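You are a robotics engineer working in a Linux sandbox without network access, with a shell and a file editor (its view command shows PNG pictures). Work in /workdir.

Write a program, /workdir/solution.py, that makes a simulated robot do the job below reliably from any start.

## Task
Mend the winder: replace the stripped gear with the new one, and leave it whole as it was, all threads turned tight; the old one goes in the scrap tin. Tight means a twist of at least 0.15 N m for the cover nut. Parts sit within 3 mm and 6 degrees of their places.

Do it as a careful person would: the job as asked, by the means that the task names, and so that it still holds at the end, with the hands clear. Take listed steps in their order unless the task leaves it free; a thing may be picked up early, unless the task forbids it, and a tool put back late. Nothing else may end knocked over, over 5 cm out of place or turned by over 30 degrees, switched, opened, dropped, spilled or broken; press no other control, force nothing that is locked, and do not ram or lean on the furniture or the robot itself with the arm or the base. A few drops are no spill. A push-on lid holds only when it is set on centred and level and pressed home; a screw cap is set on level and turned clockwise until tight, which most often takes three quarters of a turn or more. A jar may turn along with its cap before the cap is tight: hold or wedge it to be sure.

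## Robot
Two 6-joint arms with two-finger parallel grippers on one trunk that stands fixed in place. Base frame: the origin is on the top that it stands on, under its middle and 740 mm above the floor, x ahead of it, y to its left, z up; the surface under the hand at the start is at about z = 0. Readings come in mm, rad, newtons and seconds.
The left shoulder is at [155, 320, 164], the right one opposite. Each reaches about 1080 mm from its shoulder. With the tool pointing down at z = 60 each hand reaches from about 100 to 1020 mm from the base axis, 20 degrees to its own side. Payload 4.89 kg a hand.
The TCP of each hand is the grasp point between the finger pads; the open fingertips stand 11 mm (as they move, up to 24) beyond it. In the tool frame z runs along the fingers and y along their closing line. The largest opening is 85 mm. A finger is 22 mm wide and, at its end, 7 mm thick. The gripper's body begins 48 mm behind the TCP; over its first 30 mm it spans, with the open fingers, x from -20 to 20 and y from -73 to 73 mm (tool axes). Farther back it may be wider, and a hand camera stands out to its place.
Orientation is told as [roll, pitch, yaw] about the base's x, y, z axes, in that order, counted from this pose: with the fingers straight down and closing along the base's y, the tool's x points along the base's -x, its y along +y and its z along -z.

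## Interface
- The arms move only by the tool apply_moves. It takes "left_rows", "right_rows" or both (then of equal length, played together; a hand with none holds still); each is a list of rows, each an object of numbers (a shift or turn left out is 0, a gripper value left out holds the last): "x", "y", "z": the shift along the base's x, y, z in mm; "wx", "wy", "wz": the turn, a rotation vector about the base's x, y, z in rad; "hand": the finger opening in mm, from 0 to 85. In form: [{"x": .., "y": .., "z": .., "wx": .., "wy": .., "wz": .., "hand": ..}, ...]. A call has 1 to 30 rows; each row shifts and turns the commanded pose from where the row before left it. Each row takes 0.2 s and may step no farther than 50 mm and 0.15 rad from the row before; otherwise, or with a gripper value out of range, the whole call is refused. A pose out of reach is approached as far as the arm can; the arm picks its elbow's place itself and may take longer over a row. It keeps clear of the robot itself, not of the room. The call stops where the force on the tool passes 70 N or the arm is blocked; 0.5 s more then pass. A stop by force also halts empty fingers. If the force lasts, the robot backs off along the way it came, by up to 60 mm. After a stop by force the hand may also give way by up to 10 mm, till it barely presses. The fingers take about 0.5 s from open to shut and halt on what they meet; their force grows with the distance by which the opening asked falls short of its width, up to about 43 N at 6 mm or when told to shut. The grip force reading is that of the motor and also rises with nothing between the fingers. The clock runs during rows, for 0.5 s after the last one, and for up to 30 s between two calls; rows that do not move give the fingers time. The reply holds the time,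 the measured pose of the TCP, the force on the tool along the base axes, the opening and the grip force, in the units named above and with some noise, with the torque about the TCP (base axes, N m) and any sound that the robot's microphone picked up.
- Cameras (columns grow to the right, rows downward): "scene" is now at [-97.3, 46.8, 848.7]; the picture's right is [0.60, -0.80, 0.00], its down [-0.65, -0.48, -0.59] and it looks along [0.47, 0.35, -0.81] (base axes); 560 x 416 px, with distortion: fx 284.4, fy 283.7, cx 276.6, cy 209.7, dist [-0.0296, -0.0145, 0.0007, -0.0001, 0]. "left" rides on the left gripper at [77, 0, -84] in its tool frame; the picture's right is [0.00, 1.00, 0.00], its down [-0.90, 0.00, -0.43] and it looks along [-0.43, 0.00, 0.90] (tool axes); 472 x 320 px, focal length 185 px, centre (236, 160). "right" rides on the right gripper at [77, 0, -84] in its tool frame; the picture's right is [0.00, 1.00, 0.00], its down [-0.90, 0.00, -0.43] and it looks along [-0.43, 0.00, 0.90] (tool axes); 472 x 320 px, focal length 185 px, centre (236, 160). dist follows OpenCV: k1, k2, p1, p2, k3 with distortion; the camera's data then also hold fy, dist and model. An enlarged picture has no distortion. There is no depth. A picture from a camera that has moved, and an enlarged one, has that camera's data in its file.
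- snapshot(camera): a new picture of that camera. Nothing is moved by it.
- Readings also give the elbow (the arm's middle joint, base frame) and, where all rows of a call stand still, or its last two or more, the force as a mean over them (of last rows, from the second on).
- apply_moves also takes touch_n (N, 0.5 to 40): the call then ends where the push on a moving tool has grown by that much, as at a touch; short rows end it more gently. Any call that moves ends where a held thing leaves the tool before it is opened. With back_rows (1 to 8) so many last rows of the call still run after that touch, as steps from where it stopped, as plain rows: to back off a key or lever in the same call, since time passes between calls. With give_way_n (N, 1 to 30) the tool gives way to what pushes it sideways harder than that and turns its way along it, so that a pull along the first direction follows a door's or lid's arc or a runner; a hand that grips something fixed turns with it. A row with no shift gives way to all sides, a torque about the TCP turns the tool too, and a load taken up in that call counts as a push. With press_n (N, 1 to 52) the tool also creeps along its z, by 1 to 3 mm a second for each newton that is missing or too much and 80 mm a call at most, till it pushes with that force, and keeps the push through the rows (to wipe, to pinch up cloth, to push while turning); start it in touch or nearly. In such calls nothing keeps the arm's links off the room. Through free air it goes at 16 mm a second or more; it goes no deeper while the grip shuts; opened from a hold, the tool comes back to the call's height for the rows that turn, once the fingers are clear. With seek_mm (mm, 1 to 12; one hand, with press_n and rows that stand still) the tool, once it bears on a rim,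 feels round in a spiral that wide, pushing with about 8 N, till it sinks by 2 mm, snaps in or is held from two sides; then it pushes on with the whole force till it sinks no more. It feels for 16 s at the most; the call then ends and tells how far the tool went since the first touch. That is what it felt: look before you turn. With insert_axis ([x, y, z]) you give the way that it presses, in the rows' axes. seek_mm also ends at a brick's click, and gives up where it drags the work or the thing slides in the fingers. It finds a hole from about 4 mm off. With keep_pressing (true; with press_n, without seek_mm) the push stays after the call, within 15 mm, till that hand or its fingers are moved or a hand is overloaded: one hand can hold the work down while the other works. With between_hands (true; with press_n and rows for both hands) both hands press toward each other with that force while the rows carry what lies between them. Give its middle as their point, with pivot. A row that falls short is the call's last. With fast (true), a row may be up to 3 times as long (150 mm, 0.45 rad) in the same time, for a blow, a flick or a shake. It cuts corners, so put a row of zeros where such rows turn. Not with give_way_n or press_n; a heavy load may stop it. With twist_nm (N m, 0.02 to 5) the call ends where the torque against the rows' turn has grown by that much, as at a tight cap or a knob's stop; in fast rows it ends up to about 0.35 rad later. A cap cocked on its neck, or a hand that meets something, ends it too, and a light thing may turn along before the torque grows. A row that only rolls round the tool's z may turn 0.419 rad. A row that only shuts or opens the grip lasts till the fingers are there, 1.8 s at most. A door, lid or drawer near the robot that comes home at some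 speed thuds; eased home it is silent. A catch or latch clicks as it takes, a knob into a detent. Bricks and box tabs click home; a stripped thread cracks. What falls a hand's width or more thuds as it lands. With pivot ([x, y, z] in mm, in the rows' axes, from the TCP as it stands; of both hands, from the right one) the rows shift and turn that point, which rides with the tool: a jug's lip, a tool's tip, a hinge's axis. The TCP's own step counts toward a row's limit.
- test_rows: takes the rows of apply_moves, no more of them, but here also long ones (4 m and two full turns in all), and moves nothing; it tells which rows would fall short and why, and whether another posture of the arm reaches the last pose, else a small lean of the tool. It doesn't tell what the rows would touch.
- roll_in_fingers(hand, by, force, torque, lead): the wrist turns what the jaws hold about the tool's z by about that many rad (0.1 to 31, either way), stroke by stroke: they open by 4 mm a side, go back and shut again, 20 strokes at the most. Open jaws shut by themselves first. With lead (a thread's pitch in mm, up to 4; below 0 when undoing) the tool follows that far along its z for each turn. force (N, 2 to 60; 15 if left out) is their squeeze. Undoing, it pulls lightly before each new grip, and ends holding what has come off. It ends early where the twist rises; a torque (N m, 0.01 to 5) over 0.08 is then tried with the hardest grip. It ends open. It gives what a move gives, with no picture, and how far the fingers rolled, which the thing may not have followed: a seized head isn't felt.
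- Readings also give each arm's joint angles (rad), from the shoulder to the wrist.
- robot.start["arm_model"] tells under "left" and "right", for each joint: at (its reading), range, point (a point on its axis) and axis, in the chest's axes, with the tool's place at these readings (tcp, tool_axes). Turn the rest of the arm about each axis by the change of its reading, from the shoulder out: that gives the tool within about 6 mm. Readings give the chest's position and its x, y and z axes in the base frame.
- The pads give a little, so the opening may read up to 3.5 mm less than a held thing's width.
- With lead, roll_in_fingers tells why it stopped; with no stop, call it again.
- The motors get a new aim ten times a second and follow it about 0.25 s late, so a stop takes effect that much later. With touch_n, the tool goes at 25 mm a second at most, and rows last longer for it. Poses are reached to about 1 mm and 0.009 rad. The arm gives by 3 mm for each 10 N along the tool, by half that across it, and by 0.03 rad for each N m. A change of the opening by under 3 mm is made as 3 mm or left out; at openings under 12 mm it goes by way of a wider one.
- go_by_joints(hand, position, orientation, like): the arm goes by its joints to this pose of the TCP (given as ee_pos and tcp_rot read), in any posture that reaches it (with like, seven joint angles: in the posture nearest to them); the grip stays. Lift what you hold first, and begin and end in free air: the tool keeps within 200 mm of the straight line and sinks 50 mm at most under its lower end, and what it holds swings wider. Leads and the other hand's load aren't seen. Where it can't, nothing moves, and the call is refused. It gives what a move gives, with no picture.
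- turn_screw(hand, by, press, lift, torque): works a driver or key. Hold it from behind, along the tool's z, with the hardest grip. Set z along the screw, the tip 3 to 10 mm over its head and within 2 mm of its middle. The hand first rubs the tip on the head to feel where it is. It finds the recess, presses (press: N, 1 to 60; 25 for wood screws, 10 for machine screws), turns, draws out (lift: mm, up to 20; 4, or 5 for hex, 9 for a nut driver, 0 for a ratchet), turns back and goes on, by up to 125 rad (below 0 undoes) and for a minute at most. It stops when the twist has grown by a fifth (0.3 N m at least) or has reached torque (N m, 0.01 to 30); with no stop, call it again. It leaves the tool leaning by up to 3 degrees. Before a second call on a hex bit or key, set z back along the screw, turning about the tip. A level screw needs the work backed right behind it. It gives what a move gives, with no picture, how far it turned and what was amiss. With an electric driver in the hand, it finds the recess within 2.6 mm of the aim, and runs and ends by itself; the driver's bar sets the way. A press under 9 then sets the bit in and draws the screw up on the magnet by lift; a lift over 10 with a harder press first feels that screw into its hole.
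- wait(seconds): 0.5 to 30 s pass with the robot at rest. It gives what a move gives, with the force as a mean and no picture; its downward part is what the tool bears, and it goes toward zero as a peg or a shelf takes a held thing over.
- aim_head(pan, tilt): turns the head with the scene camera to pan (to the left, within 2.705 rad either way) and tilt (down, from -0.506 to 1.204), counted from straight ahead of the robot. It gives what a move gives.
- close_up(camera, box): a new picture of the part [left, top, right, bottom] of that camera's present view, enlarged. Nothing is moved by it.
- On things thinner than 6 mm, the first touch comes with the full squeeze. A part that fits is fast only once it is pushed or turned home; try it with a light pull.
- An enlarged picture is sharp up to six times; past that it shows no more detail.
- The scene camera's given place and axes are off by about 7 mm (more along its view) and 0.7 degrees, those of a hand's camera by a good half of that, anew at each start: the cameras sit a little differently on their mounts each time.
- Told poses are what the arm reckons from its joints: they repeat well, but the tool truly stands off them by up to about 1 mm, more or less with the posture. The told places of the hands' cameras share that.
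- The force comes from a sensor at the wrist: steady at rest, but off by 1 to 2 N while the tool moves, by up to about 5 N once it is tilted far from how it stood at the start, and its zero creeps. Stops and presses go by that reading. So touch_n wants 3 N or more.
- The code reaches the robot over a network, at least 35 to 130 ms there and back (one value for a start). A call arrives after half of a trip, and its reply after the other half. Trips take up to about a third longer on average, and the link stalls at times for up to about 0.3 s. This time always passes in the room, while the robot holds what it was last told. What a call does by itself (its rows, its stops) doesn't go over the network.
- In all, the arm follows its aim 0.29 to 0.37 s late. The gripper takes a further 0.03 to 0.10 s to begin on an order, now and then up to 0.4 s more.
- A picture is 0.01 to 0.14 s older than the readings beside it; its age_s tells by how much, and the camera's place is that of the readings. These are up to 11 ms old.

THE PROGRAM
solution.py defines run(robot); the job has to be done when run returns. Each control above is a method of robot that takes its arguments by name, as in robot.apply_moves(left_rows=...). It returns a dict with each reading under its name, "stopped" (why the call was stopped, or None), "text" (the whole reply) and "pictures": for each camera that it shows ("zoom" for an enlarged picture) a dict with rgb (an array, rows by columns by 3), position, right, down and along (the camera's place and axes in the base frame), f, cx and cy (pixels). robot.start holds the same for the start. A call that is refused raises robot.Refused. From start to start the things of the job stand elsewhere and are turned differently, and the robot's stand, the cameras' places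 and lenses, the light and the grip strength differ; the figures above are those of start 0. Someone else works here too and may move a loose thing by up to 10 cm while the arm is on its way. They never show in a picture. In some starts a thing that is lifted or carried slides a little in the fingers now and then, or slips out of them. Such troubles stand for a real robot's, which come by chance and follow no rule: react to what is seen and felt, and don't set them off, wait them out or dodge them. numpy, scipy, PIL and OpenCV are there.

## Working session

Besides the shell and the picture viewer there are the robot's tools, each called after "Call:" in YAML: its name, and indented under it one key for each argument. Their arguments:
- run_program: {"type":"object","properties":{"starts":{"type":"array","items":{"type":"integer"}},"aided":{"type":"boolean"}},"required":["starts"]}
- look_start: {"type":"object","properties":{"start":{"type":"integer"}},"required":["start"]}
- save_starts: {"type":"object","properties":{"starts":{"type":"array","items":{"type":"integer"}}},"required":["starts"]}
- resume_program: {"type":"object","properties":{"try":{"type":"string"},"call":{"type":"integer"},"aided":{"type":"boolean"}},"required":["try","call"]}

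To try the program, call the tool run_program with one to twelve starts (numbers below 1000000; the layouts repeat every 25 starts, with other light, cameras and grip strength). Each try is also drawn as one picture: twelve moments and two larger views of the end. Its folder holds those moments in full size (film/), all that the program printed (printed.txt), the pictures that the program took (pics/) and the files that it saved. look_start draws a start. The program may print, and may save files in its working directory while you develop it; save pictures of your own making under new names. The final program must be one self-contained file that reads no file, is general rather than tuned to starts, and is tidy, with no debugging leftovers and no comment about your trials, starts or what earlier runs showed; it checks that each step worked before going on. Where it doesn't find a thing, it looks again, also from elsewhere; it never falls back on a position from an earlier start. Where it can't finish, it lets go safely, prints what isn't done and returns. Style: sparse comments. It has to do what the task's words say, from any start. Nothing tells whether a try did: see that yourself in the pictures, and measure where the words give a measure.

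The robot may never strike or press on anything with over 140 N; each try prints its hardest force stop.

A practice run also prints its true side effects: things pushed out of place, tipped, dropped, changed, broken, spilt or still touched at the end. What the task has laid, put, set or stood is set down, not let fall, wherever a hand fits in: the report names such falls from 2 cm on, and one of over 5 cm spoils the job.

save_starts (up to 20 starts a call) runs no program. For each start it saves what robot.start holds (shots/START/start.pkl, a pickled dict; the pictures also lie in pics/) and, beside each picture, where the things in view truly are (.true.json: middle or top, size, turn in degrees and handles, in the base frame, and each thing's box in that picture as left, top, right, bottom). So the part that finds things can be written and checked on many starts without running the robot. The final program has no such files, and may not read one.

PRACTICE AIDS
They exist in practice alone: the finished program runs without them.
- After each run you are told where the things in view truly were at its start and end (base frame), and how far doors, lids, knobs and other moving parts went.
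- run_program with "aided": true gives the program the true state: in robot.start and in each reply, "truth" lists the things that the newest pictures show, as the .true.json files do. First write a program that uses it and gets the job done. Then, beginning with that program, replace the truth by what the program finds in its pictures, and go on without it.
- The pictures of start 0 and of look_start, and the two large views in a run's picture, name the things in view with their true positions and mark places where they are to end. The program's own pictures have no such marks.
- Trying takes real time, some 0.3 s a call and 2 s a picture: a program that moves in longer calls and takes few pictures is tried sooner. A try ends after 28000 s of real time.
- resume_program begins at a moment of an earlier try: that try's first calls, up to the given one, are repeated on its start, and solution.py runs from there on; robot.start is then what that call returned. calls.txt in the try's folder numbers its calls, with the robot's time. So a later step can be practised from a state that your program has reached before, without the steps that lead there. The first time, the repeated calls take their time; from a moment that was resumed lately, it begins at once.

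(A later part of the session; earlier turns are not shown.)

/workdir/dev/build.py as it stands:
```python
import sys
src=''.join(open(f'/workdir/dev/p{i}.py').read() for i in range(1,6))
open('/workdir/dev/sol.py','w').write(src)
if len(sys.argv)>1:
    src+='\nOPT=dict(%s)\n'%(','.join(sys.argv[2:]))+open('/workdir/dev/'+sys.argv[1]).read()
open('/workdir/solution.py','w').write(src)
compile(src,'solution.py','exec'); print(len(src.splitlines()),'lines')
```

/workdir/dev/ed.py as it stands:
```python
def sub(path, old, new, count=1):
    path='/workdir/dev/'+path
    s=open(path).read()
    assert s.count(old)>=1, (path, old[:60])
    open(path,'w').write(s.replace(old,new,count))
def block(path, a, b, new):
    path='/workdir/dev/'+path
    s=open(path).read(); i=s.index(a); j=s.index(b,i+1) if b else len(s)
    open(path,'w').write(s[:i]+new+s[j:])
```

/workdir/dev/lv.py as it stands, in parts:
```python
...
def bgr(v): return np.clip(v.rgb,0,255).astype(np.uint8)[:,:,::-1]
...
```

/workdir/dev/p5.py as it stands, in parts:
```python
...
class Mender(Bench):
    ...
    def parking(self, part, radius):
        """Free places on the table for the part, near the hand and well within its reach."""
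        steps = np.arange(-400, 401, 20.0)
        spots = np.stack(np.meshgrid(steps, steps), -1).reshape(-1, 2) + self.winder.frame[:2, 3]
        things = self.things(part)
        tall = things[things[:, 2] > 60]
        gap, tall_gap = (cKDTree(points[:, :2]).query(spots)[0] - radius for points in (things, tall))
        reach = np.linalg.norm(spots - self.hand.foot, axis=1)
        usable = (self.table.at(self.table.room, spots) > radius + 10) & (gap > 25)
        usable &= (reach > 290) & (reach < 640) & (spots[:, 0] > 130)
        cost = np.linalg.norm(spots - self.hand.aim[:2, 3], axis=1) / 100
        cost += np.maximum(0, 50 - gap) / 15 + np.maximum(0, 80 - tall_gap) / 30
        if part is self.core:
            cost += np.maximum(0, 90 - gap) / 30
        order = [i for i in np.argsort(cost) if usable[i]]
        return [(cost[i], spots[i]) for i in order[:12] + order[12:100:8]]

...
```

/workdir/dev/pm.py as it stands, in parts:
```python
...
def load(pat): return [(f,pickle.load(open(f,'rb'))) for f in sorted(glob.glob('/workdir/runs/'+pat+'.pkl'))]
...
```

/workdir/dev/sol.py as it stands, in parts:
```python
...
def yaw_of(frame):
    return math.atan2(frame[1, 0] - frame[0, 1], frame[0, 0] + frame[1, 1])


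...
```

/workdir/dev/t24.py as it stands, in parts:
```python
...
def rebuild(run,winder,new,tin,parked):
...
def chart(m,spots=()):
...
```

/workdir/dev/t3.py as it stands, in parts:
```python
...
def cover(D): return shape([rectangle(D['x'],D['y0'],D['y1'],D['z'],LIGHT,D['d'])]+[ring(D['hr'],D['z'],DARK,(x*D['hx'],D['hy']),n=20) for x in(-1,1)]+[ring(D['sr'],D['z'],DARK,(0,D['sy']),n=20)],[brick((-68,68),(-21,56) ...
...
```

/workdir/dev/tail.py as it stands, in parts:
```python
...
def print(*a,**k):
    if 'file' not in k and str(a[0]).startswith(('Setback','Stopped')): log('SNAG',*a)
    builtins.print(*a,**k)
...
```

```bash
cd /workdir/dev; cat p2.py; cat lv.py
```

```text
def search(form, view, level, centre, radius, turning, others=(), count=4):
    """Upright frames at this height around `centre` where the picture has the most of the shape's edges."""
    size = np.linalg.norm(form.edges[:, :2], axis=1).max()
    cell = min(4.0, max(1.2, size / 22, radius / 130))
    n, pad = int(radius / cell), int(size / cell) + 2
    steps = np.arange(-n - pad, n + pad + 1) * cell
    grid = np.stack(np.meshgrid(centre[0] + steps, centre[1] + steps, indexing="ij"), -1)
    model = form.edges[::max(1, len(form.edges) // 90)]
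    layers, layer_of = np.unique(model[:, [2, 9, 6, 7, 8]], axis=0, return_inverse=True)
    roof, toward = view.roof_with(others), np.moveaxis(view.place[:2] - grid, 2, 0)
    px = cell * view.f[0] / max(np.linalg.norm(view.place - (*centre[:2], level)), 50)
    image = cv2.GaussianBlur(view.rgb, (0, 0), max(0.4, px / 2))
    by_table = 0.5 + 0.5 * np.float32(cv2.dilate(view.bare, np.ones((7, 7))))

    def normals(z, tint, side):
        uv = view.project(np.dstack([grid, np.full(grid.shape[:2], level + z)]))
        plan = cv2.GaussianBlur(sample(image, uv) @ np.float32(tint), (0, 0), 1.0)
        shown = cv2.erode((sample(roof, uv, 999) < level + z - 1).astype(np.uint8), np.ones((5, 5)))
        slope = -np.array(np.gradient(plan))
        return slope * shown * sample(by_table, uv) * (side * np.sum(slope * toward, 0) > 0) / (np.hypot(*slope) + 4)

    slopes = [normals(z, tint, -1) + (drop >= 0) * normals(z - drop, tint, 1) for z, drop, *tint in layers]
    best, best_yaw = np.full((2 * n + 1,) * 2, -1.0, np.float32), np.zeros((2 * n + 1,) * 2)
    for yaw in np.arange(0, 2 * np.pi, 2.5 * cell / size) if turning else (0.0,):
        axes, score = turn(UP * yaw)[:2, :2], np.zeros_like(best)
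        cells = np.round(model[:, :2] @ axes.T / cell).astype(int) + pad
        for (i, j), (nx, ny), layer in zip(cells, np.float32(model[:, 3:5] @ axes.T), layer_of.ravel()):
            window = slopes[layer][:, i:i + 2 * n + 1, j:j + 2 * n + 1]
            score += window[0] * nx + window[1] * ny
        best_yaw[score > best] = yaw
        best = np.maximum(best, score)
    best[np.hypot(*np.meshgrid(steps[pad:-pad], steps[pad:-pad])) > radius] = -1
    found = []
    for _ in range(count):
        i, j = np.unravel_index(np.argmax(best), best.shape)
        if best[i, j] < 0.12 * len(model):
            break
        found.append(flat(*grid[i + pad, j + pad], level, best_yaw[i, j]))
        cv2.circle(best, (int(j), int(i)), int(15 / cell), -1.0, -1)
    return found


# The parts; each has its origin at the middle of its underside, the winder and the cover on the gear's axis

PITCH, STUD_X = 1.25, 54.0
WINDER = shape(
    [rectangle(69.2, -149.2, 108.7, 16.3, TEAL, 16, 45), ring(55.8, 28.2, (0, -0.4, -0.6), (0, -80), 10, blur=1.3),
     ring(2.8, 40.7, LIGHT, (0, -80), n=16), ring(8, 19.6, AMBER, n=40)],
    [brick((-69.5, 69.5), (-149.5, 109.5), (0, 17)), drum(55, 20, 30, (0, -80)), drum(9.5, 30, 40, (0, -80)),
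     drum(9, 32, 72, (0, -122)), drum(3.3, 21, 40), drum(15, 20, 31, (0, 40)), drum(5, 31, 66, (0, 40)),
     np.vstack([drum(2, 18, 19, (0, 95)), drum(2, 100, 105, (0, 105))]), drum(9, 103, 111, (0, 113))]
    + [block for x in (-STUD_X, STUD_X) for block in (drum(8, 18, 43, (x, 0)), drum(4, 43, 57, (x, 0)))])
COVER = shape(
    [rectangle(67.8, -21.05, 55.75, 5, LIGHT)] + [ring(4.6, 5, DARK, (x, 0), n=20) for x in (-STUD_X, STUD_X)],
    [brick((-68, 68), (-21, 56), (0, 5)), brick((-6, 6), (-18, 5), (5, 23))],
    [mouth(4.6, 5, (-STUD_X, 0)), mouth(4.6, 5, (STUD_X, 0)), mouth(6, 5, (0, 40))])
NUT = shape(
    [ring(13.3, 17.8, DARK, n=80, lobe=0.46)],
    [drum(7.8, 0, 6), np.vstack([drum(9.6, 4.5, 8.5, top=13.5), drum(13.5, 19, 20, top=11)])], [mouth(3.5, 0)])
HELD_NUT, STANDING_NUT = (
    shape([ring(13.3, 17.8, DARK, drop=-1, n=80, lobe=0.46), ring(11.4, 20, tint, n=80, lobe=0.46)], NUT.blocks)
    for tint in (DARK, LIGHT))
CORE = shape(
    [ring(27.7, 4.2, RED, drop=3), ring(14.9, 74.5, RED, drop=-1, n=30)],
    [drum(28, 0, 5), drum(18.5, 6, 76, top=14.5)])
NEW_GEAR, OLD_GEAR = (
    shape([ring(25, 10.2, tint, blur=1.8), ring(4.1, 22, DARK, n=30)],
          [drum(25, 0, 10), drum(9.4, 11.5, 22)], [mouth(3.5, 0), mouth(3.5, 22)])
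    for tint in (WHITE, AMBER))
TIN = shape(
    [rectangle(57, -47, 47, 25, DARK, 23, corner=14)],
    [brick((-57, 57), (-47, 47), (0, 4))] + [brick((s * 52, s * 57), (-47, 47), (3, 25)) for s in (-1, 1)]
    + [brick((-57, 57), (s * 42, s * 47), (3, 25)) for s in (-1, 1)])


def skin(blocks, spacing=6.0):
    """Points all over the surface of convex blocks."""
    points = []
    for block in blocks:
        for corners in block[ConvexHull(block).simplices]:
            n = math.ceil(np.linalg.norm(corners - np.roll(corners, 1, 0), axis=1).max() / spacing * 1.5)
            points.append(np.array([(i, j, n - i - j) for i in range(n + 1) for j in range(n + 1 - i)]) @ corners / n)
    points = np.vstack(points)
    return points[np.unique(np.round(points / spacing), axis=0, return_index=True)[1]]


# A grip on a fallen part: how far up its axis, the fingers' gap, and 0 to close across the axis or QUARTER along it
Waist = namedtuple("Waist", "level gap heading")


class Part:
    """A thing and where it is: `local` is its frame within that of what it is `on` (None for the table).

    Fingers take it from above at `pinch`, where it is `width` thick, or, when it has fallen over, by one of its
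    `waists`. It slides onto its `seat` from `entry` above it, and it can rest at the tilts in `rests`.
    `misses` are the frames at which picking it up has failed."""

    round, colour, rests, waists = False, (), (0.0,), ()
    held_form = standing_form = None

    def __init__(self, name, form, seat=None):
        self.name, self.form, self.seat = name, form, seat
        self.points = skin(form.blocks, 5.0)
        self.height = self.points[:, 2].max()
        self.radius = np.linalg.norm(self.points[:, :2], axis=1).max()
        self.middle = (self.points.min(0) + self.points.max(0)) / 2
        self.span = np.linalg.norm(self.points - self.middle, axis=1).max()
        self.on, self.local, self.lost, self.fallen, self.misses = None, None, False, False, []

    @property
    def frame(self):
        return self.local if self.on is None else self.on.frame @ self.local

    @property
    def blocks(self):
        frame = self.frame
        return [put(frame, block) for block in self.form.blocks]

    @property
    def cloud(self):
        return put(self.frame, self.points)

    @property
    def slack(self):
        """How much higher it is carried, since it may sink in the fingers."""
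        return 0.6 * (self.height - self.pinch[2])

    @property
    def awry(self):
        return self.on is None and (tilt_of(self.local) > 0.01 or self.local[2, 3] > 0.5)

    def place(self, frame, on=None):
        self.on, self.local = on, frame if on is None else np.linalg.inv(on.frame) @ frame

    def resting(self, tilt):
        lying = tipped(tilt) @ pose(-UP * self.middle)
        return pose(-UP * put(lying, self.points)[:, 2].min()) @ lying


class Gear(Part):
    round, entry, rests = True, 20.0, (0.0, QUARTER, 2.43, math.pi)
    pinch, width, waists = UP * 13, 18.8, (Waist(7, 50, 0), Waist(11, 22, QUARTER))


class OldGear(Gear):
    colour = [((2.5, 0.1, -2.0), (6.0, 0.5, -0.55))]


class NewGear(Gear):
    colour = [((4.3, -0.13, -0.125), (6.0, 0.05, 0.05))]


class Cover(Part):
    entry, pinch, width = 23.0, np.array([0.0, -7.0, 9.0]), 12.0
    colour = [((4.7, -0.06, -0.225), (6.0, 0.055, -0.1))]


class Nut(Part):
    round, entry, rests = True, 9.0, (0.0, 0.87, QUARTER, math.pi)
    pinch, width, waists = UP * 4.5, 26.2, (Waist(13, 26.2, 0), Waist(10, 20, QUARTER))
    colour = [((2.6, -0.2, -0.27), (3.85, 0.25, 0.2)), ((2.6, -0.2, -0.12), (4.6, 0.2, 0.2))]
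    held_form, standing_form = HELD_NUT, STANDING_NUT


class Core(Part):
    round, entry, rests = True, 14.0, (0.0, 1.76)
    pinch, width, waists = UP * 28, 33.1, (Waist(40, 32.4, 0), Waist(64, 30, 0), Waist(39, 78, QUARTER))
    colour = [((2.0, 0.5, -0.6), (6.0, 3.0, 0.4))]


def moved(form, frame):
    model = form.edges.copy()
    model[:, :3], model[:, 3:6] = put(frame, model[:, :3]), model[:, 3:6] @ frame[:3, :3].T
    return Shape(model, [put(frame, block) for block in form.blocks])


def joined(base, parts):
    """One shape of a base and the parts on their seats."""
    forms = [base] + [moved(part.form, part.seat) for part in parts]
    return shape([form.edges for form in forms], [block for form in forms for block in form.blocks])


class Table:
    """Charts of the bare `room` on the table and of the `height` that unknown things on it may have."""

    CELL = 5.0

    def __init__(self, views, known, centre, foot):
        steps = np.arange(-520, 521, self.CELL)
        self.corner = centre + steps[0]
        grid = np.stack(np.meshgrid(centre[0] + steps, centre[1] + steps, 0.0, indexing="ij"), -1)[:, :, 0]
        bare, taken = np.zeros((2, *grid.shape[:2]), bool)
        for view in views:
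            uv = view.project(grid)
            shown = sample(cv2.dilate(view.roof_with(known), np.ones((9, 9))), uv, 999) < -9
            shown &= np.linalg.norm(grid[..., :2] - view.place[:2], axis=2) < 1.8 * view.place[2]
            like = sample(view.bare, uv, 0) > 0
            bare |= shown & like
            taken |= shown & ~like
        unseen = ~bare & ~taken
        taken &= ~bare & (np.linalg.norm(grid[..., :2] - foot, axis=2) > 290) & (grid[..., 0] > foot[0] + 60)
        taken = cv2.morphologyEx(taken.astype(np.uint8), cv2.MORPH_OPEN, np.ones((5, 5)))
        taken |= cv2.dilate(taken, np.ones((41, 1)), anchor=(0, 40)) & unseen
        taken = cv2.morphologyEx(taken, cv2.MORPH_CLOSE, cv2.getStructuringElement(cv2.MORPH_ELLIPSE, (25, 25)))
        self.room = cv2.distanceTransform(np.uint8(bare & (taken == 0)), cv2.DIST_L2, 5) * self.CELL
        self.height = np.minimum(cv2.distanceTransform(taken, cv2.DIST_L2, 5) * self.CELL * 2.5, 275)
        self.points = np.dstack([grid[..., :2], self.height])[self.height > 0]

    def at(self, chart, xy):
        cell = np.clip(np.round((xy - self.corner) / self.CELL).astype(int), 0, len(chart) - 1)
        return chart[cell[..., 0], cell[..., 1]]

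    def rule_out(self, xy):
        i, j = (xy - self.corner) / self.CELL
        cv2.circle(self.room, (int(j), int(i)), 14, 0.0, -1)
from dv import *; import sol as M; from sol import *; import time
class R: pass
def mender(s=0):
    r=R(); r.start=pickle.load(open(f'/workdir/shots/0/start.pkl','rb')); return Mender(r)
def views(run,ids=None,mount=None):
    out=[]
    for f,d in load(run+'/v*'):
        n=int(f.split('/')[-1][1:4])
        if ids is None or n in ids:
            v=View(d['pic'],d['mount'] if mount is None else mount,d['tool'],d['gap'],d['gain']); v.d=d; v.n=n; v.p=d; v.tag=run[4:].replace('start','')+':'+f.split('/')[-1][1:-4]; out.append(v)
    return out
def bgr(v): return np.clip(v.rgb,0,255).astype(np.uint8)[:,:,::-1]
def drawv(v,items,reach=1.2,others=(),mask=False):
    r=v.rgb; v.rgb=np.clip(r,0,255); im=draw(M,v,items,reach,mask,others); v.rgb=r; return im
def state(run,k): return pickle.load(open(f'/workdir/runs/{run}/state{k}.pkl','rb'))
def drops(part=None,run='01[7]'):
    out=[]
    for f in sorted(glob.glob(f'/workdir/runs/{run}_*/drop*.pkl')):
        d=pickle.load(open(f,'rb'))
        if part is None or d['part'] in part:
            d['tag']=f.split('start')[1].replace('/drop',':')[:-4]
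            d['wide']=[View(p['wide'],d['mount'],p['tool'],p['gap'],d['gain']) for p in d['pics']]
            d['zoom']=[View(p['zoom'],d['mount'],p['tool'],p['gap'],d['gain']) for p in d['pics']]
            out.append(d)
    return out
```

```bash
cd /workdir/dev; cat p3.py; ls ../runs | tail -40
```

```text
# The arms; a hand's frame is upright when its fingers point down, with the camera on its -x side

FLIP = pose(axes=DOWN)
STILL = {"z": 0.0}


class Snag(Exception):
    """A step did not work out."""


class Missing(Snag):
    """A part was looked for everywhere in vain."""


def raised(frame, by):
    return pose(frame[:3, 3] + UP * by, frame[:3, :3])


def lean_of(frame):
    axis = np.cross(UP, frame[:3, 2])
    return axis * tilt_of(frame) / max(np.linalg.norm(axis), 1e-9)


def wrapped(angle):
    return (angle + math.pi) % (2 * math.pi) - math.pi


def row(a, b):
    spin = Rotation.from_matrix(b[:3, :3] @ a[:3, :3].T).as_rotvec()
    return dict(zip(("x", "y", "z", "wx", "wy", "wz"), map(float, np.r_[b[:3, 3] - a[:3, 3], spin])))


def rows_along(frames):
    return [row(a, b) for a, b in zip(frames, frames[1:])]


WRIST_STATIONS = [(25, 0), (50, 0), (75, 0), (100, -10), (100, 30), (100, 65), (100, 100), (100, 135)]
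WRIST_RADII = np.array([48, 48, 48, 50, 55, 70, 84, 84])
HAND_BODY = [drum(42, -150, -75), drum(50, -290, -150), brick((30, 98), (-23, 23), (-125, -74))]


@functools.lru_cache(maxsize=None)
def hand_points(gap):
    return np.vstack([skin(finger_blocks(gap), 7.0), skin(HAND_BODY, 13.0)]) @ DOWN


@functools.lru_cache(maxsize=None)
def hand_faces(gap):
    return [np.unique(ConvexHull(block @ DOWN).equations.round(4), axis=0) for block in finger_blocks(gap) + HAND_BODY]


def outside_hand(points, gap):
    """How far at least the points (in the hand's frame) lie outside the hand; below 0 if one is within."""
    return min((points @ faces[:, :3].T + faces[:, 3]).max(1).min(initial=99) for faces in hand_faces(gap))


class Arm:
    def __init__(self, robot, side):
        self.robot, self.side, self.reply = robot, side, robot.start
        model = robot.start["arm_model"][side]
        self.foot = np.add(robot.start["chest position"], model["point"][0])[:2]
        self.offset = np.dot(np.subtract(model["tcp"], model["point"][0]), model["axis"][1])
        self.wrist_limit = model["range"][-1][1] - 0.12
        self.aim, self.load = self.frame, None

    def read(self, key):
        return np.array(self.reply[f"{self.side}_{key}"], float)

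    @property
    def frame(self):
        return pose(self.read("ee_pos"), Rotation.from_euler("xyz", self.read("tcp_rot")).as_matrix())

    @property
    def gap(self):
        return float(self.read("finger_gap"))

    @property
    def wrist(self):
        return self.read("joint angles")[-1]

    def wrist_axes(self, frame):
        """The top of the wrist at this pose, and the directions of its two links."""
        top = put(frame, UP * 242)
        x, y = top[:2] - self.foot
        swing = math.atan2(y, x) - math.asin(np.clip(self.offset / math.hypot(x, y), -1, 1))
        across = np.array([-math.sin(swing), math.cos(swing), 0.0])
        inward = np.cross(frame[:3, 2], across)
        return top, inward / np.linalg.norm(inward), -np.sign(self.offset) * across

    def wrist_line(self, frame):
        top, inward, across = self.wrist_axes(frame)
        return top + np.dot(WRIST_STATIONS, [inward, across])

    def wrist_at(self, frame):
        """The wrist's reading at this pose, give or take whole turns."""
        def angle(at):
            x, y, _ = self.wrist_axes(at)[1] @ at[:3, :3]
            return math.atan2(y, -x)
        return wrapped(self.wrist + angle(frame) - angle(self.frame))

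    def between(self, a, b, step=48.0, angle=0.145):
        """Poses after a up to b, turning the way round that the wrist allows."""
        spin = wrapped(yaw_of(b) - yaw_of(a))
        spin += 2 * math.pi * round((self.wrist_at(b) - self.wrist_at(a) - spin) / (2 * math.pi))
        lean, bend = lean_of(a), lean_of(b) - lean_of(a)
        n = max(1, math.ceil(apart(a, b) / step), math.ceil((abs(spin) + np.linalg.norm(bend)) / angle))
        return [pose(a[:3, 3] + t * (b - a)[:3, 3], turn(lean + t * bend) @ turn(UP * (yaw_of(a) + t * spin)))
                for t in np.arange(1, n + 1) / n]

    def path(self, stops, step=48.0, angle=0.145):
        frames = [self.aim]
        for stop in stops:
            if not np.allclose(stop, frames[-1], atol=1e-4):
                frames += self.between(frames[-1], stop, step, angle)
        return frames

    def can_reach(self, stops):
        rows = rows_along(self.path(stops, 150.0, 0.6))
        if any(abs(self.wrist_at(stop)) > self.wrist_limit + 0.04 for stop in stops) or len(rows) > 30:
            return False
        try:
            return "every row is in reach" in self.robot.test_rows(**{self.side + "_rows": rows or [STILL]})["text"]
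        except self.robot.Refused:
            return False

    def play(self, rows, free=True, **options):
        """Plays rows; tells whether they were stopped. `free` says that the hand touches nothing fixed."""
        for start in range(0, len(rows), 30):
            chunk = rows[start:start + 30]
            if self.follow(self.robot.apply_moves(**{self.side + "_rows": chunk}, **options), chunk, free):
                return True
        return False

    def follow(self, reply, rows, free):
        """Keeps track of the commanded pose, which the rows count from."""
        self.reply = reply
        for r in rows:
            shift, spin = [r.get(k, 0) for k in "xyz"], [r.get(k, 0) for k in ("wx", "wy", "wz")]
            self.aim = pose(self.aim[:3, 3] + shift, turn(spin) @ self.aim[:3, :3])
        error = np.array(list(row(self.aim, self.frame).values()))
        astray = free and (np.linalg.norm(error[:3]) > 3 or np.linalg.norm(error[3:]) > 0.03)
        share = 1.0 if reply["stopped"] or astray else 0.5 if free else 0.0
        self.aim = pose(self.aim[:3, 3] + share * error[:3], turn(share * error[3:]) @ self.aim[:3, :3])
        if self.load and (self.gap < 7 or "left the tool" in (reply["stopped"] or "")):
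            part, self.load = self.load, None
            part.place(part.frame)
            part.lost = part.fallen = True
            raise Snag(f"the {part.name} left the fingers")
        return bool(reply["stopped"])

    def move(self, stops, opening=None, step=48.0):
        rows = rows_along(self.path(stops, min(step, 28.0) if self.load else step)) + [STILL]
        if opening is not None:
            rows[0] = dict(rows[0], hand=opening)
        if self.play(rows) or apart(self.frame, stops[-1]) > 6:
            raise Snag(f"the {self.side} arm did not get where it was sent")

    def relax(self):
        """Takes the push off whatever the hand bears on."""
        self.play([row(self.aim, self.frame), STILL], free=False)

    def lift(self, by, step=25.0):
        self.move([raised(self.aim, by)], step=step)

    def settle(self, goal, within=0.9):
        """Takes up what is left of the way by the measured pose."""
        for _ in range(3):
            error = row(self.frame, goal)
            askew = np.linalg.norm([error[k] for k in ("wx", "wy", "wz")])
            if apart(self.frame, goal) > 8 or askew > 0.1:
                self.move([goal], step=25.0)
            elif askew > 0.014:
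                self.play([error, STILL])
            elif math.hypot(error["x"], error["y"]) > within or abs(error["z"]) > 2:
                self.play([{k: error[k] for k in "xyz"}, STILL])
            else:
                return

    def feel(self, rise, force=4.0, free=True):
        """Goes straight up or down till it meets something; tells whether it did."""
        n = math.ceil(abs(rise) / 4)
        return self.play([{"z": rise / n}] * n, free, touch_n=force)

    def push(self, force, steps, step):
        """Pushes down by steps, giving way sideways, up to this force; tells whether something snapped in."""
        for _ in range(steps):
            fx, fy, fz = self.read("force")
            if fz > force or "snap" in self.reply["text"]:
                break
            self.play([{"x": 0.12 * fx, "y": 0.12 * fy, "z": -step}, STILL], free=False)
        snapped = "snap" in self.reply["text"]
        self.relax()
        return snapped

    def grip(self, opening):
        self.play([{"hand": opening}], free=False)
025_start3009
025_start4010
025_start5011
025_start6012
025_start7013
025_start8014
025_start9015
026_start10016
026_start2008
026_start3009
026_start9015
027_start2008
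028_start2008
029_start2008
030_start10016
031_start10016
032_start20008
032_start21002
032_start22024
032_start23004
032_start24019
032_start25010
032_start26013
032_start27016
032_start28021
032_start29006
032_start30000
032_start31009
033_start40001
033_start41003
033_start42005
033_start43007
033_start44011
033_start45012
033_start46014
033_start47015
033_start48017
033_start49018
033_start50020
033_start51023
```

```bash
cd /workdir/dev; time python3 t24.py; cat ../runs/033_start41003/printed.txt; cat ../runs/033_start45012/printed.txt; ls ../runs/033_start41003 ../runs/033_start41003/pics | head -40
```

```text
1 88.09086218218096 78.98417563031218 [ 60.  419.9]
3 [(np.float64(4.004996878900157), array([290., 600.])), (np.float64(4.328579223371008), array([310., 600.])), (np.float64(4.980201974471925), array([330., 600.]))]
[('019_27', 11), ('019_29', 20), ('019_31', 18), ('019_33', 15), ('019_38', 11), ('019_40', 17), ('019_42', 16), ('019_44', 17), ('019_45', 7), ('019_46', 14), ('019_47', 19), ('020_25', 17), ('020_26', 18), ('020_27', 11), ('020_28', 2), ('020_29', 20), ('020_31', 20), ('020_33', 15), ('020_34', 4), ('020_36', 15), ('020_38', 17), ('020_45', 7), ('020_48', 20), ('021_82', 13), ('021_83', 17), ('021_84', 4), ('021_85', 21), ('021_86', 15), ('021_87', 17), ('021_88', 7), ('021_89', 19), ('021_90', 17), ('021_91', 16), ('021_92', 17), ('021_93', 15), ('022_71', 14), ('022_72', 20), ('022_73', 14), ('022_74', 18), ('022_75', 17), ('022_76', 18), ('022_77', 14), ('022_78', 9), ('022_79', 20), ('022_80', 13), ('022_81', 19), ('022_97', 19), ('026_10016', 16), ('026_2008', 17), ('026_3009', 3), ('026_9015', 17)]
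Setback: no clear way was found.
Setback: no clear way was found.
Setback: no clear way was found.
Setback: no clear way was found.
Setback: no clear way was found.
Setback: no clear way was found.
Setback: no clear way was found.
Setback: no clear way was found.
Stopped, because no clear way was found. Not done: take the cover off; put the old gear in the tin; fit the new gear; put the cover on; tighten the first nut; tighten the second nut; push the core on; check the winder.
Setback: the nut met nothing at its place.
A cover nut is tightened to 0.35 N m.
A cover nut is tightened to 0.44 N m.
The winder is mended.
../runs/033_start41003:
calls.txt
film
film.png
pics
printed.txt
solution.py

../runs/033_start41003/pics:
000_left.json
000_left.png
000_right.json
000_right.png
000_scene.json
000_scene.png
004_left.json
004_left.png
005_left.json
005_left.png
008_left.json
008_left.png
009_zoom.json
009_zoom.png
013_left.json
013_left.png
014_zoom.json
014_zoom.png
017_left.json
017_left.png
018_zoom.json
018_zoom.png
022_zoom.json
022_zoom.png
023_zoom.json
023_zoom.png
025_zoom.json
025_zoom.png
026_zoom.json
026_zoom.png
048_zoom.json
real	0m1.464s
user	0m1.597s
sys	0m0.056s
```

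View /tmp/m.png

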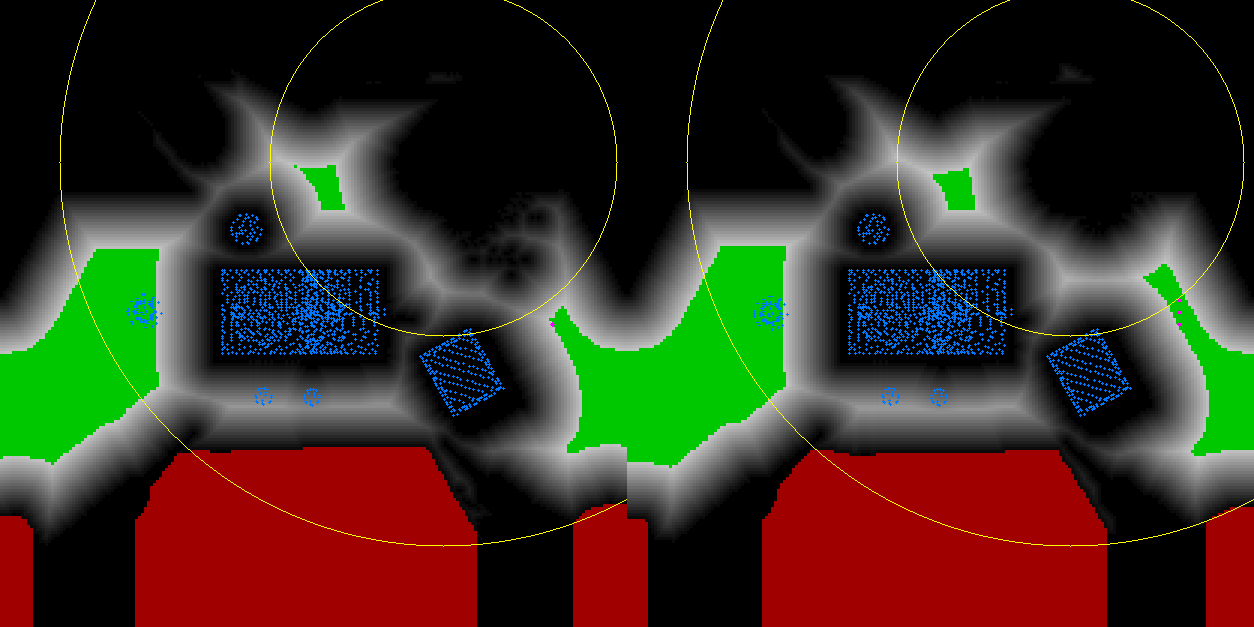

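```bash
cd /workdir/dev; cp sol.py sol_old.py; python3 - <<'E'
from ed import *
sub('p2.py','steps = np.arange(-520, 521, self.CELL)','steps = np.arange(-620, 621, self.CELL)')
sub('p5.py','steps = np.arange(-400, 401, 20.0)','steps = np.arange(-500, 501, 20.0)')
sub('p5.py','(reach < 640)','(reach < 760)')
sub('p5.py',"cost += np.maximum(0, 50 - gap) / 15 + np.maximum(0, 80 - tall_gap) / 30\n","cost += np.maximum(0, 50 - gap) / 15 + np.maximum(0, 80 - tall_gap) / 30 + np.maximum(0, reach - 620) / 20\n")
E
python3 build.py; cp ../solution_032.py ../solution.py
cat > t25.py <<'E'
from t24 import *
import sol_old as O
states={}
for f in sorted(glob.glob('/workdir/runs/0[12]*/state4.pkl')):
    if f.split('/')[-2]>'018':
        st=pickle.load(open(f,'rb'))
        if st['parts'][-1][0] is None: states[int(f.split('start')[1].split('/')[0])%25]=st
ims=[]
for d in sorted(glob.glob('/workdir/runs/03[23]_*')):
    run=d.split('/')[-1]; k=int(run.split('start')[1])%25
    if k not in states: print(run,'no state'); continue
    P=states[k]['parts']; xy=lambda i:P[i][1][:2,3]
    m=rebuild(run,(*xy(0),0,yaw_of(P[0][1])),xy(3),(*xy(1),0,yaw_of(P[1][1])),[xy(5),xy(6),xy(7)])
    s=m.parking(m.cover,m.cover.radius)
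    print(run,k,len(s),[(round(c,1),*map(int,p)) for c,p in s[:2]+s[11:12]+s[-1:]])
    ims.append(cv2.resize(chart(m,s),(400,400),interpolation=cv2.INTER_AREA))
while len(ims)%4: ims.append(ims[0]*0)
cv2.imwrite('/tmp/m.png',np.vstack([np.hstack(ims[i:i+4]) for i in range(0,12,4)]))
cv2.imwrite('/tmp/m2.png',np.vstack([np.hstack(ims[i:i+4]) for i in range(12,len(ims),4)]))
E
python3 t25.py | sed 's/np.float64//g'
```

```text
1670 lines
032_start20008 8 23 [((3.2), 429, -50), ((3.3), 429, -30), ((4.0), 369, -110), ((7.3), 509, 729)]
032_start21002 2 19 [((3.7), 217, -108), ((3.8), 217, -128), ((4.2), 257, -168), ((12.6), 477, -168)]
032_start22024 24 23 [((3.0), 310, -100), ((3.0), 330, -100), ((3.2), 310, -120), ((6.8), 450, -140)]
032_start23004 4 23 [((3.0), 309, -99), ((3.0), 289, -99), ((3.2), 329, -119), ((4.9), 489, 660)]
032_start24019 19 23 [((3.1), 390, -100), ((3.4), 390, -80), ((4.0), 210, -160), ((6.1), 490, 639)]
032_start25010 10 23 [((3.0), 259, -50), ((3.0), 279, -50), ((3.2), 299, -70), ((5.5), 259, -190)]
032_start26013 13 18 [((3.8), 409, -99), ((4.0), 389, -99), ((6.0), 389, -159), ((11.1), 489, -199)]
032_start27016 16 23 [((3.0), 349, -99), ((3.1), 369, -99), ((3.7), 329, -99), ((8.8), 369, -219)]
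032_start28021 21 23 [((3.0), 289, -150), ((3.0), 269, -150), ((3.9), 349, -130), ((6.9), 329, -210)]
032_start29006 6 23 [((3.0), 310, -99), ((3.0), 330, -99), ((3.4), 310, -139), ((5.7), 450, 540)]
032_start30000 0 23 [((3.2), 209, -50), ((3.3), 229, -70), ((3.7), 229, -110), ((8.4), 469, -150)]
032_start31009 9 19 [((4.8), 439, 689), ((5.1), 459, 669), ((7.0), 259, -170), ((13.5), 499, -190)]
033_start40001 1 23 [((3.0), 310, -100), ((3.0), 290, -100), ((3.2), 290, -120), ((7.3), 350, -200)]
033_start41003 3 21 [((4.1), 408, -79), ((4.2), 308, 620), ((4.9), 428, -59), ((10.9), 448, -219)]
033_start42005 5 23 [((3.5), 330, -149), ((3.9), 350, -129), ((4.3), 490, 530), ((6.8), 510, 630)]
033_start43007 7 21 [((4.2), 379, 650), ((4.2), 399, 650), ((5.1), 419, -109), ((12.2), 479, -189)]
033_start44011 11 22 [((3.8), 309, -130), ((3.8), 289, -130), ((4.1), 229, -150), ((11.9), 449, -230)]
033_start45012 12 23 [((3.4), 240, -89), ((3.4), 240, -69), ((3.8), 260, -129), ((9.2), 340, -229)]
033_start46014 14 23 [((3.0), 310, -100), ((3.0), 290, -100), ((3.2), 330, -120), ((6.7), 390, -160)]
033_start47015 15 23 [((3.0), 309, -100), ((3.0), 329, -100), ((3.2), 349, -120), ((6.6), 369, -180)]
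033_start48017 17 23 [((3.0), 309, -99), ((3.0), 289, -99), ((3.2), 349, -119), ((8.4), 429, -159)]
033_start49018 18 23 [((3.0), 349, -100), ((3.1), 369, -100), ((3.8), 349, -80), ((8.7), 409, -200)]
033_start50020 20 19 [((3.4), 409, -81), ((3.7), 409, -101), ((5.2), 469, 698), ((10.4), 389, -241)]
033_start51023 23 21 [((3.2), 209, -49), ((3.3), 209, -29), ((4.1), 229, -149), ((11.9), 409, -249)]
```

View /tmp/m.png

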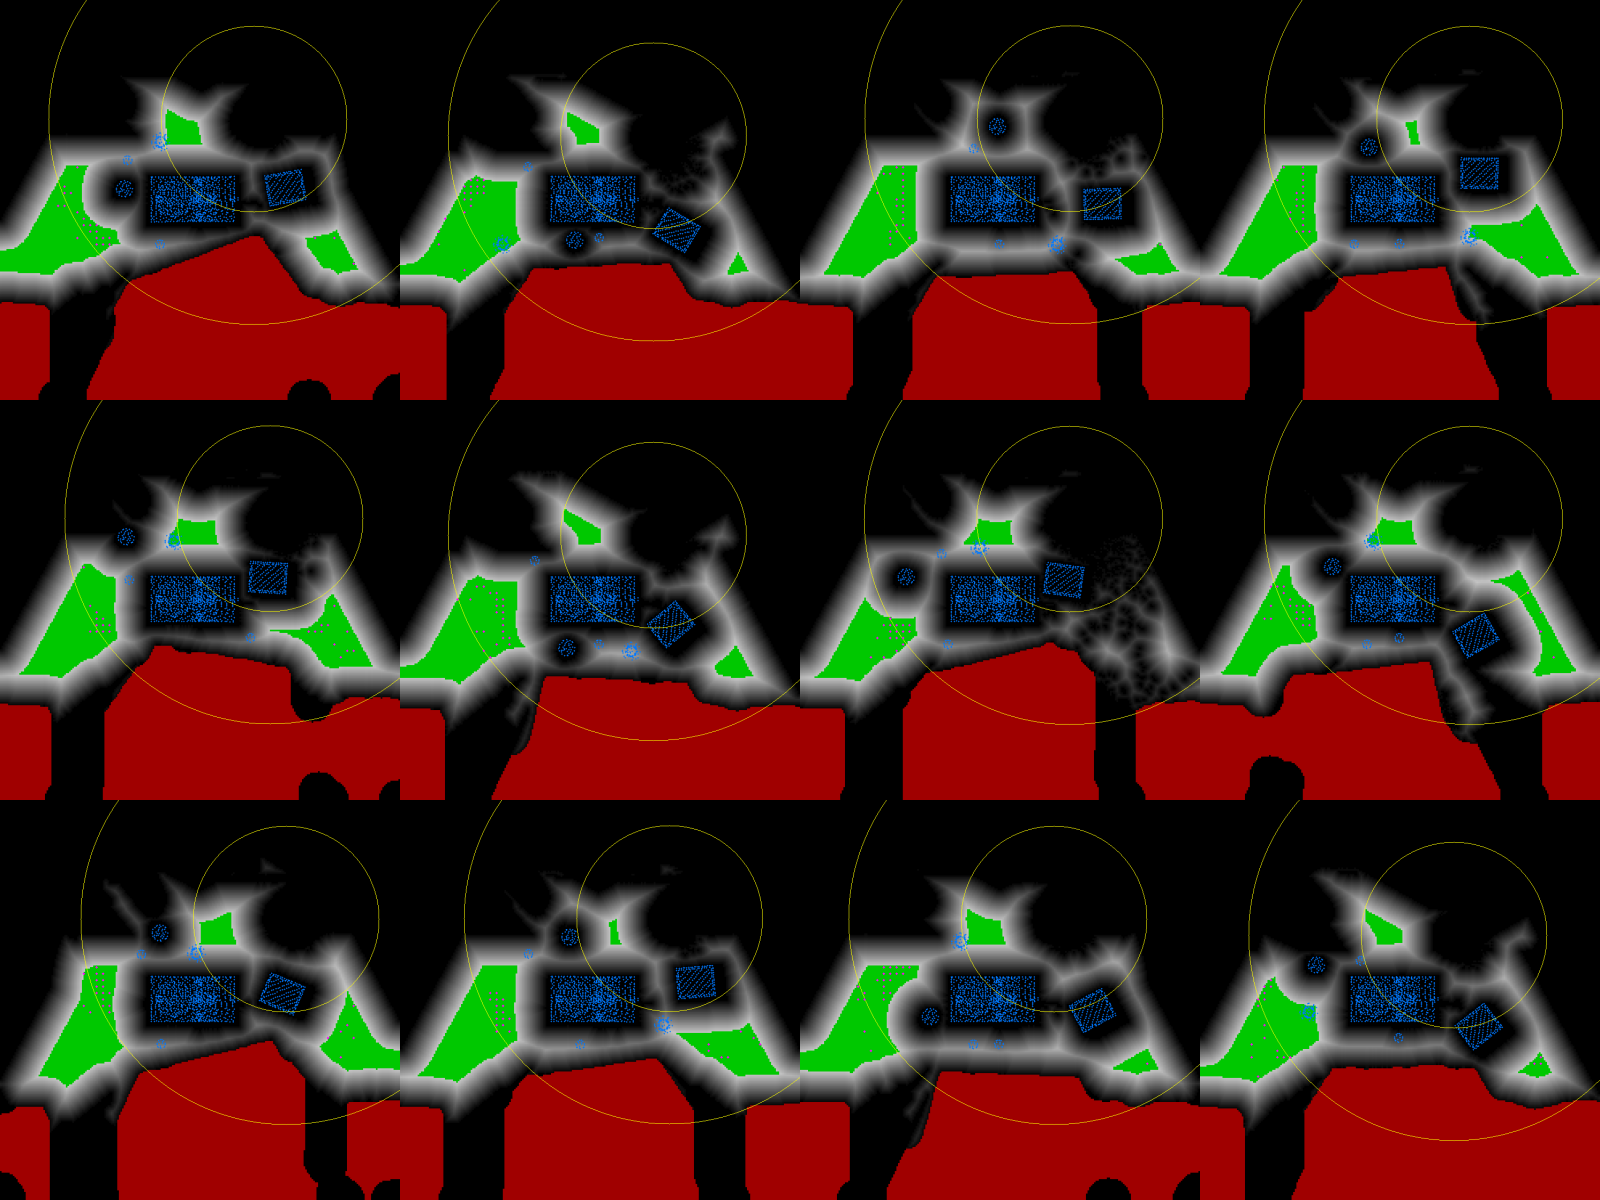

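View /workdir/runs/033_start41003/pics/000_scene.png

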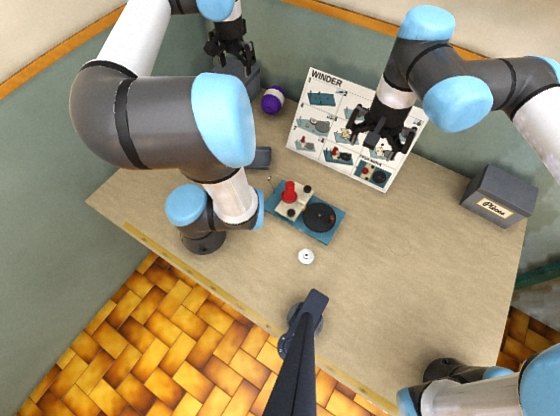

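```bash
cd /workdir/dev; grep -n "bare" p1.py; sed -n '/^class View/,/^def /p' p1.py | head -90; cat > t26.py <<'E'
from t24 import *
rows=[]
for run in ['032_start26013','033_start41003']:
    m=rebuild(run,(310,200),(172,91),(411,450,0,0.5),[(452,200),(451,119),(309,-79)])
    rows.append(np.hstack([cv2.resize(bgr(v),(400,271)) for v in m.views]))
    rows.append(np.hstack([cv2.resize(np.dstack([np.uint8(v.bare)*255]*3),(400,271)) for v in m.views]))
cv2.imwrite('/tmp/m.png',np.vstack(rows))
E
python3 t26.py
```

```text
164:    def bare(self):
class View:
    """A picture with its camera; `roof` holds, for each pixel, the height under which things are hidden."""

    def __init__(self, picture, mount, tool, gap, gain=1.0):
        self.rgb = picture["rgb"] * np.float32(gain)
        self.soft = cv2.GaussianBlur(self.rgb, (0, 0), 0.8)
        self.told = camera_frame(picture)
        self.f = np.array([picture["f"], picture.get("fy", picture["f"])])
        self.centre = np.array([picture["cx"], picture["cy"]]) - 0.5
        self.tool, self.gap = tool, gap
        self.remount(mount)

    def remount(self, mount):
        frame = self.told @ pose(mount[3:], turn(mount[:3]))
        self.place, self.axes = frame[:3, 3], frame[:3, :3]
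        self.open = np.full(self.rgb.shape[:2], -99, np.float32)
        self.roof = self.open.copy()
        for block in finger_blocks(self.gap):
            self.paint(self.roof, put(self.tool, block), 999)

    @property
    def bare(self):
        """Mask of the pixels that look like the table."""
        ratio = np.log((self.soft + 4) / (TABLE_COLOUR + 4))
        like = (np.ptp(ratio, axis=2) < 0.14) & (np.abs(ratio.mean(2) + 0.18) < 0.47)
        return cv2.medianBlur(like.astype(np.uint8), 3)

    def paint(self, canvas, points, value):
        if np.min((points - self.place) @ self.axes[:, 2]) > 1:
            corners = np.clip(self.project(points), -9000, 9000).round().astype(np.int32)
            cv2.fillConvexPoly(canvas, cv2.convexHull(corners), float(value))

    def roof_with(self, blocks):
        roof = self.open.copy()
        for block in sorted(blocks, key=lambda b: b[:, 2].min()):
            self.paint(roof, block, block[:, 2].min())
        return np.maximum(roof, self.roof)

    def project(self, points):
        q = (points - self.place) @ self.axes
        return q[..., :2] / np.maximum(q[..., 2:], 1.0) * self.f + self.centre


def sample(image, pixels, border=None):
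```

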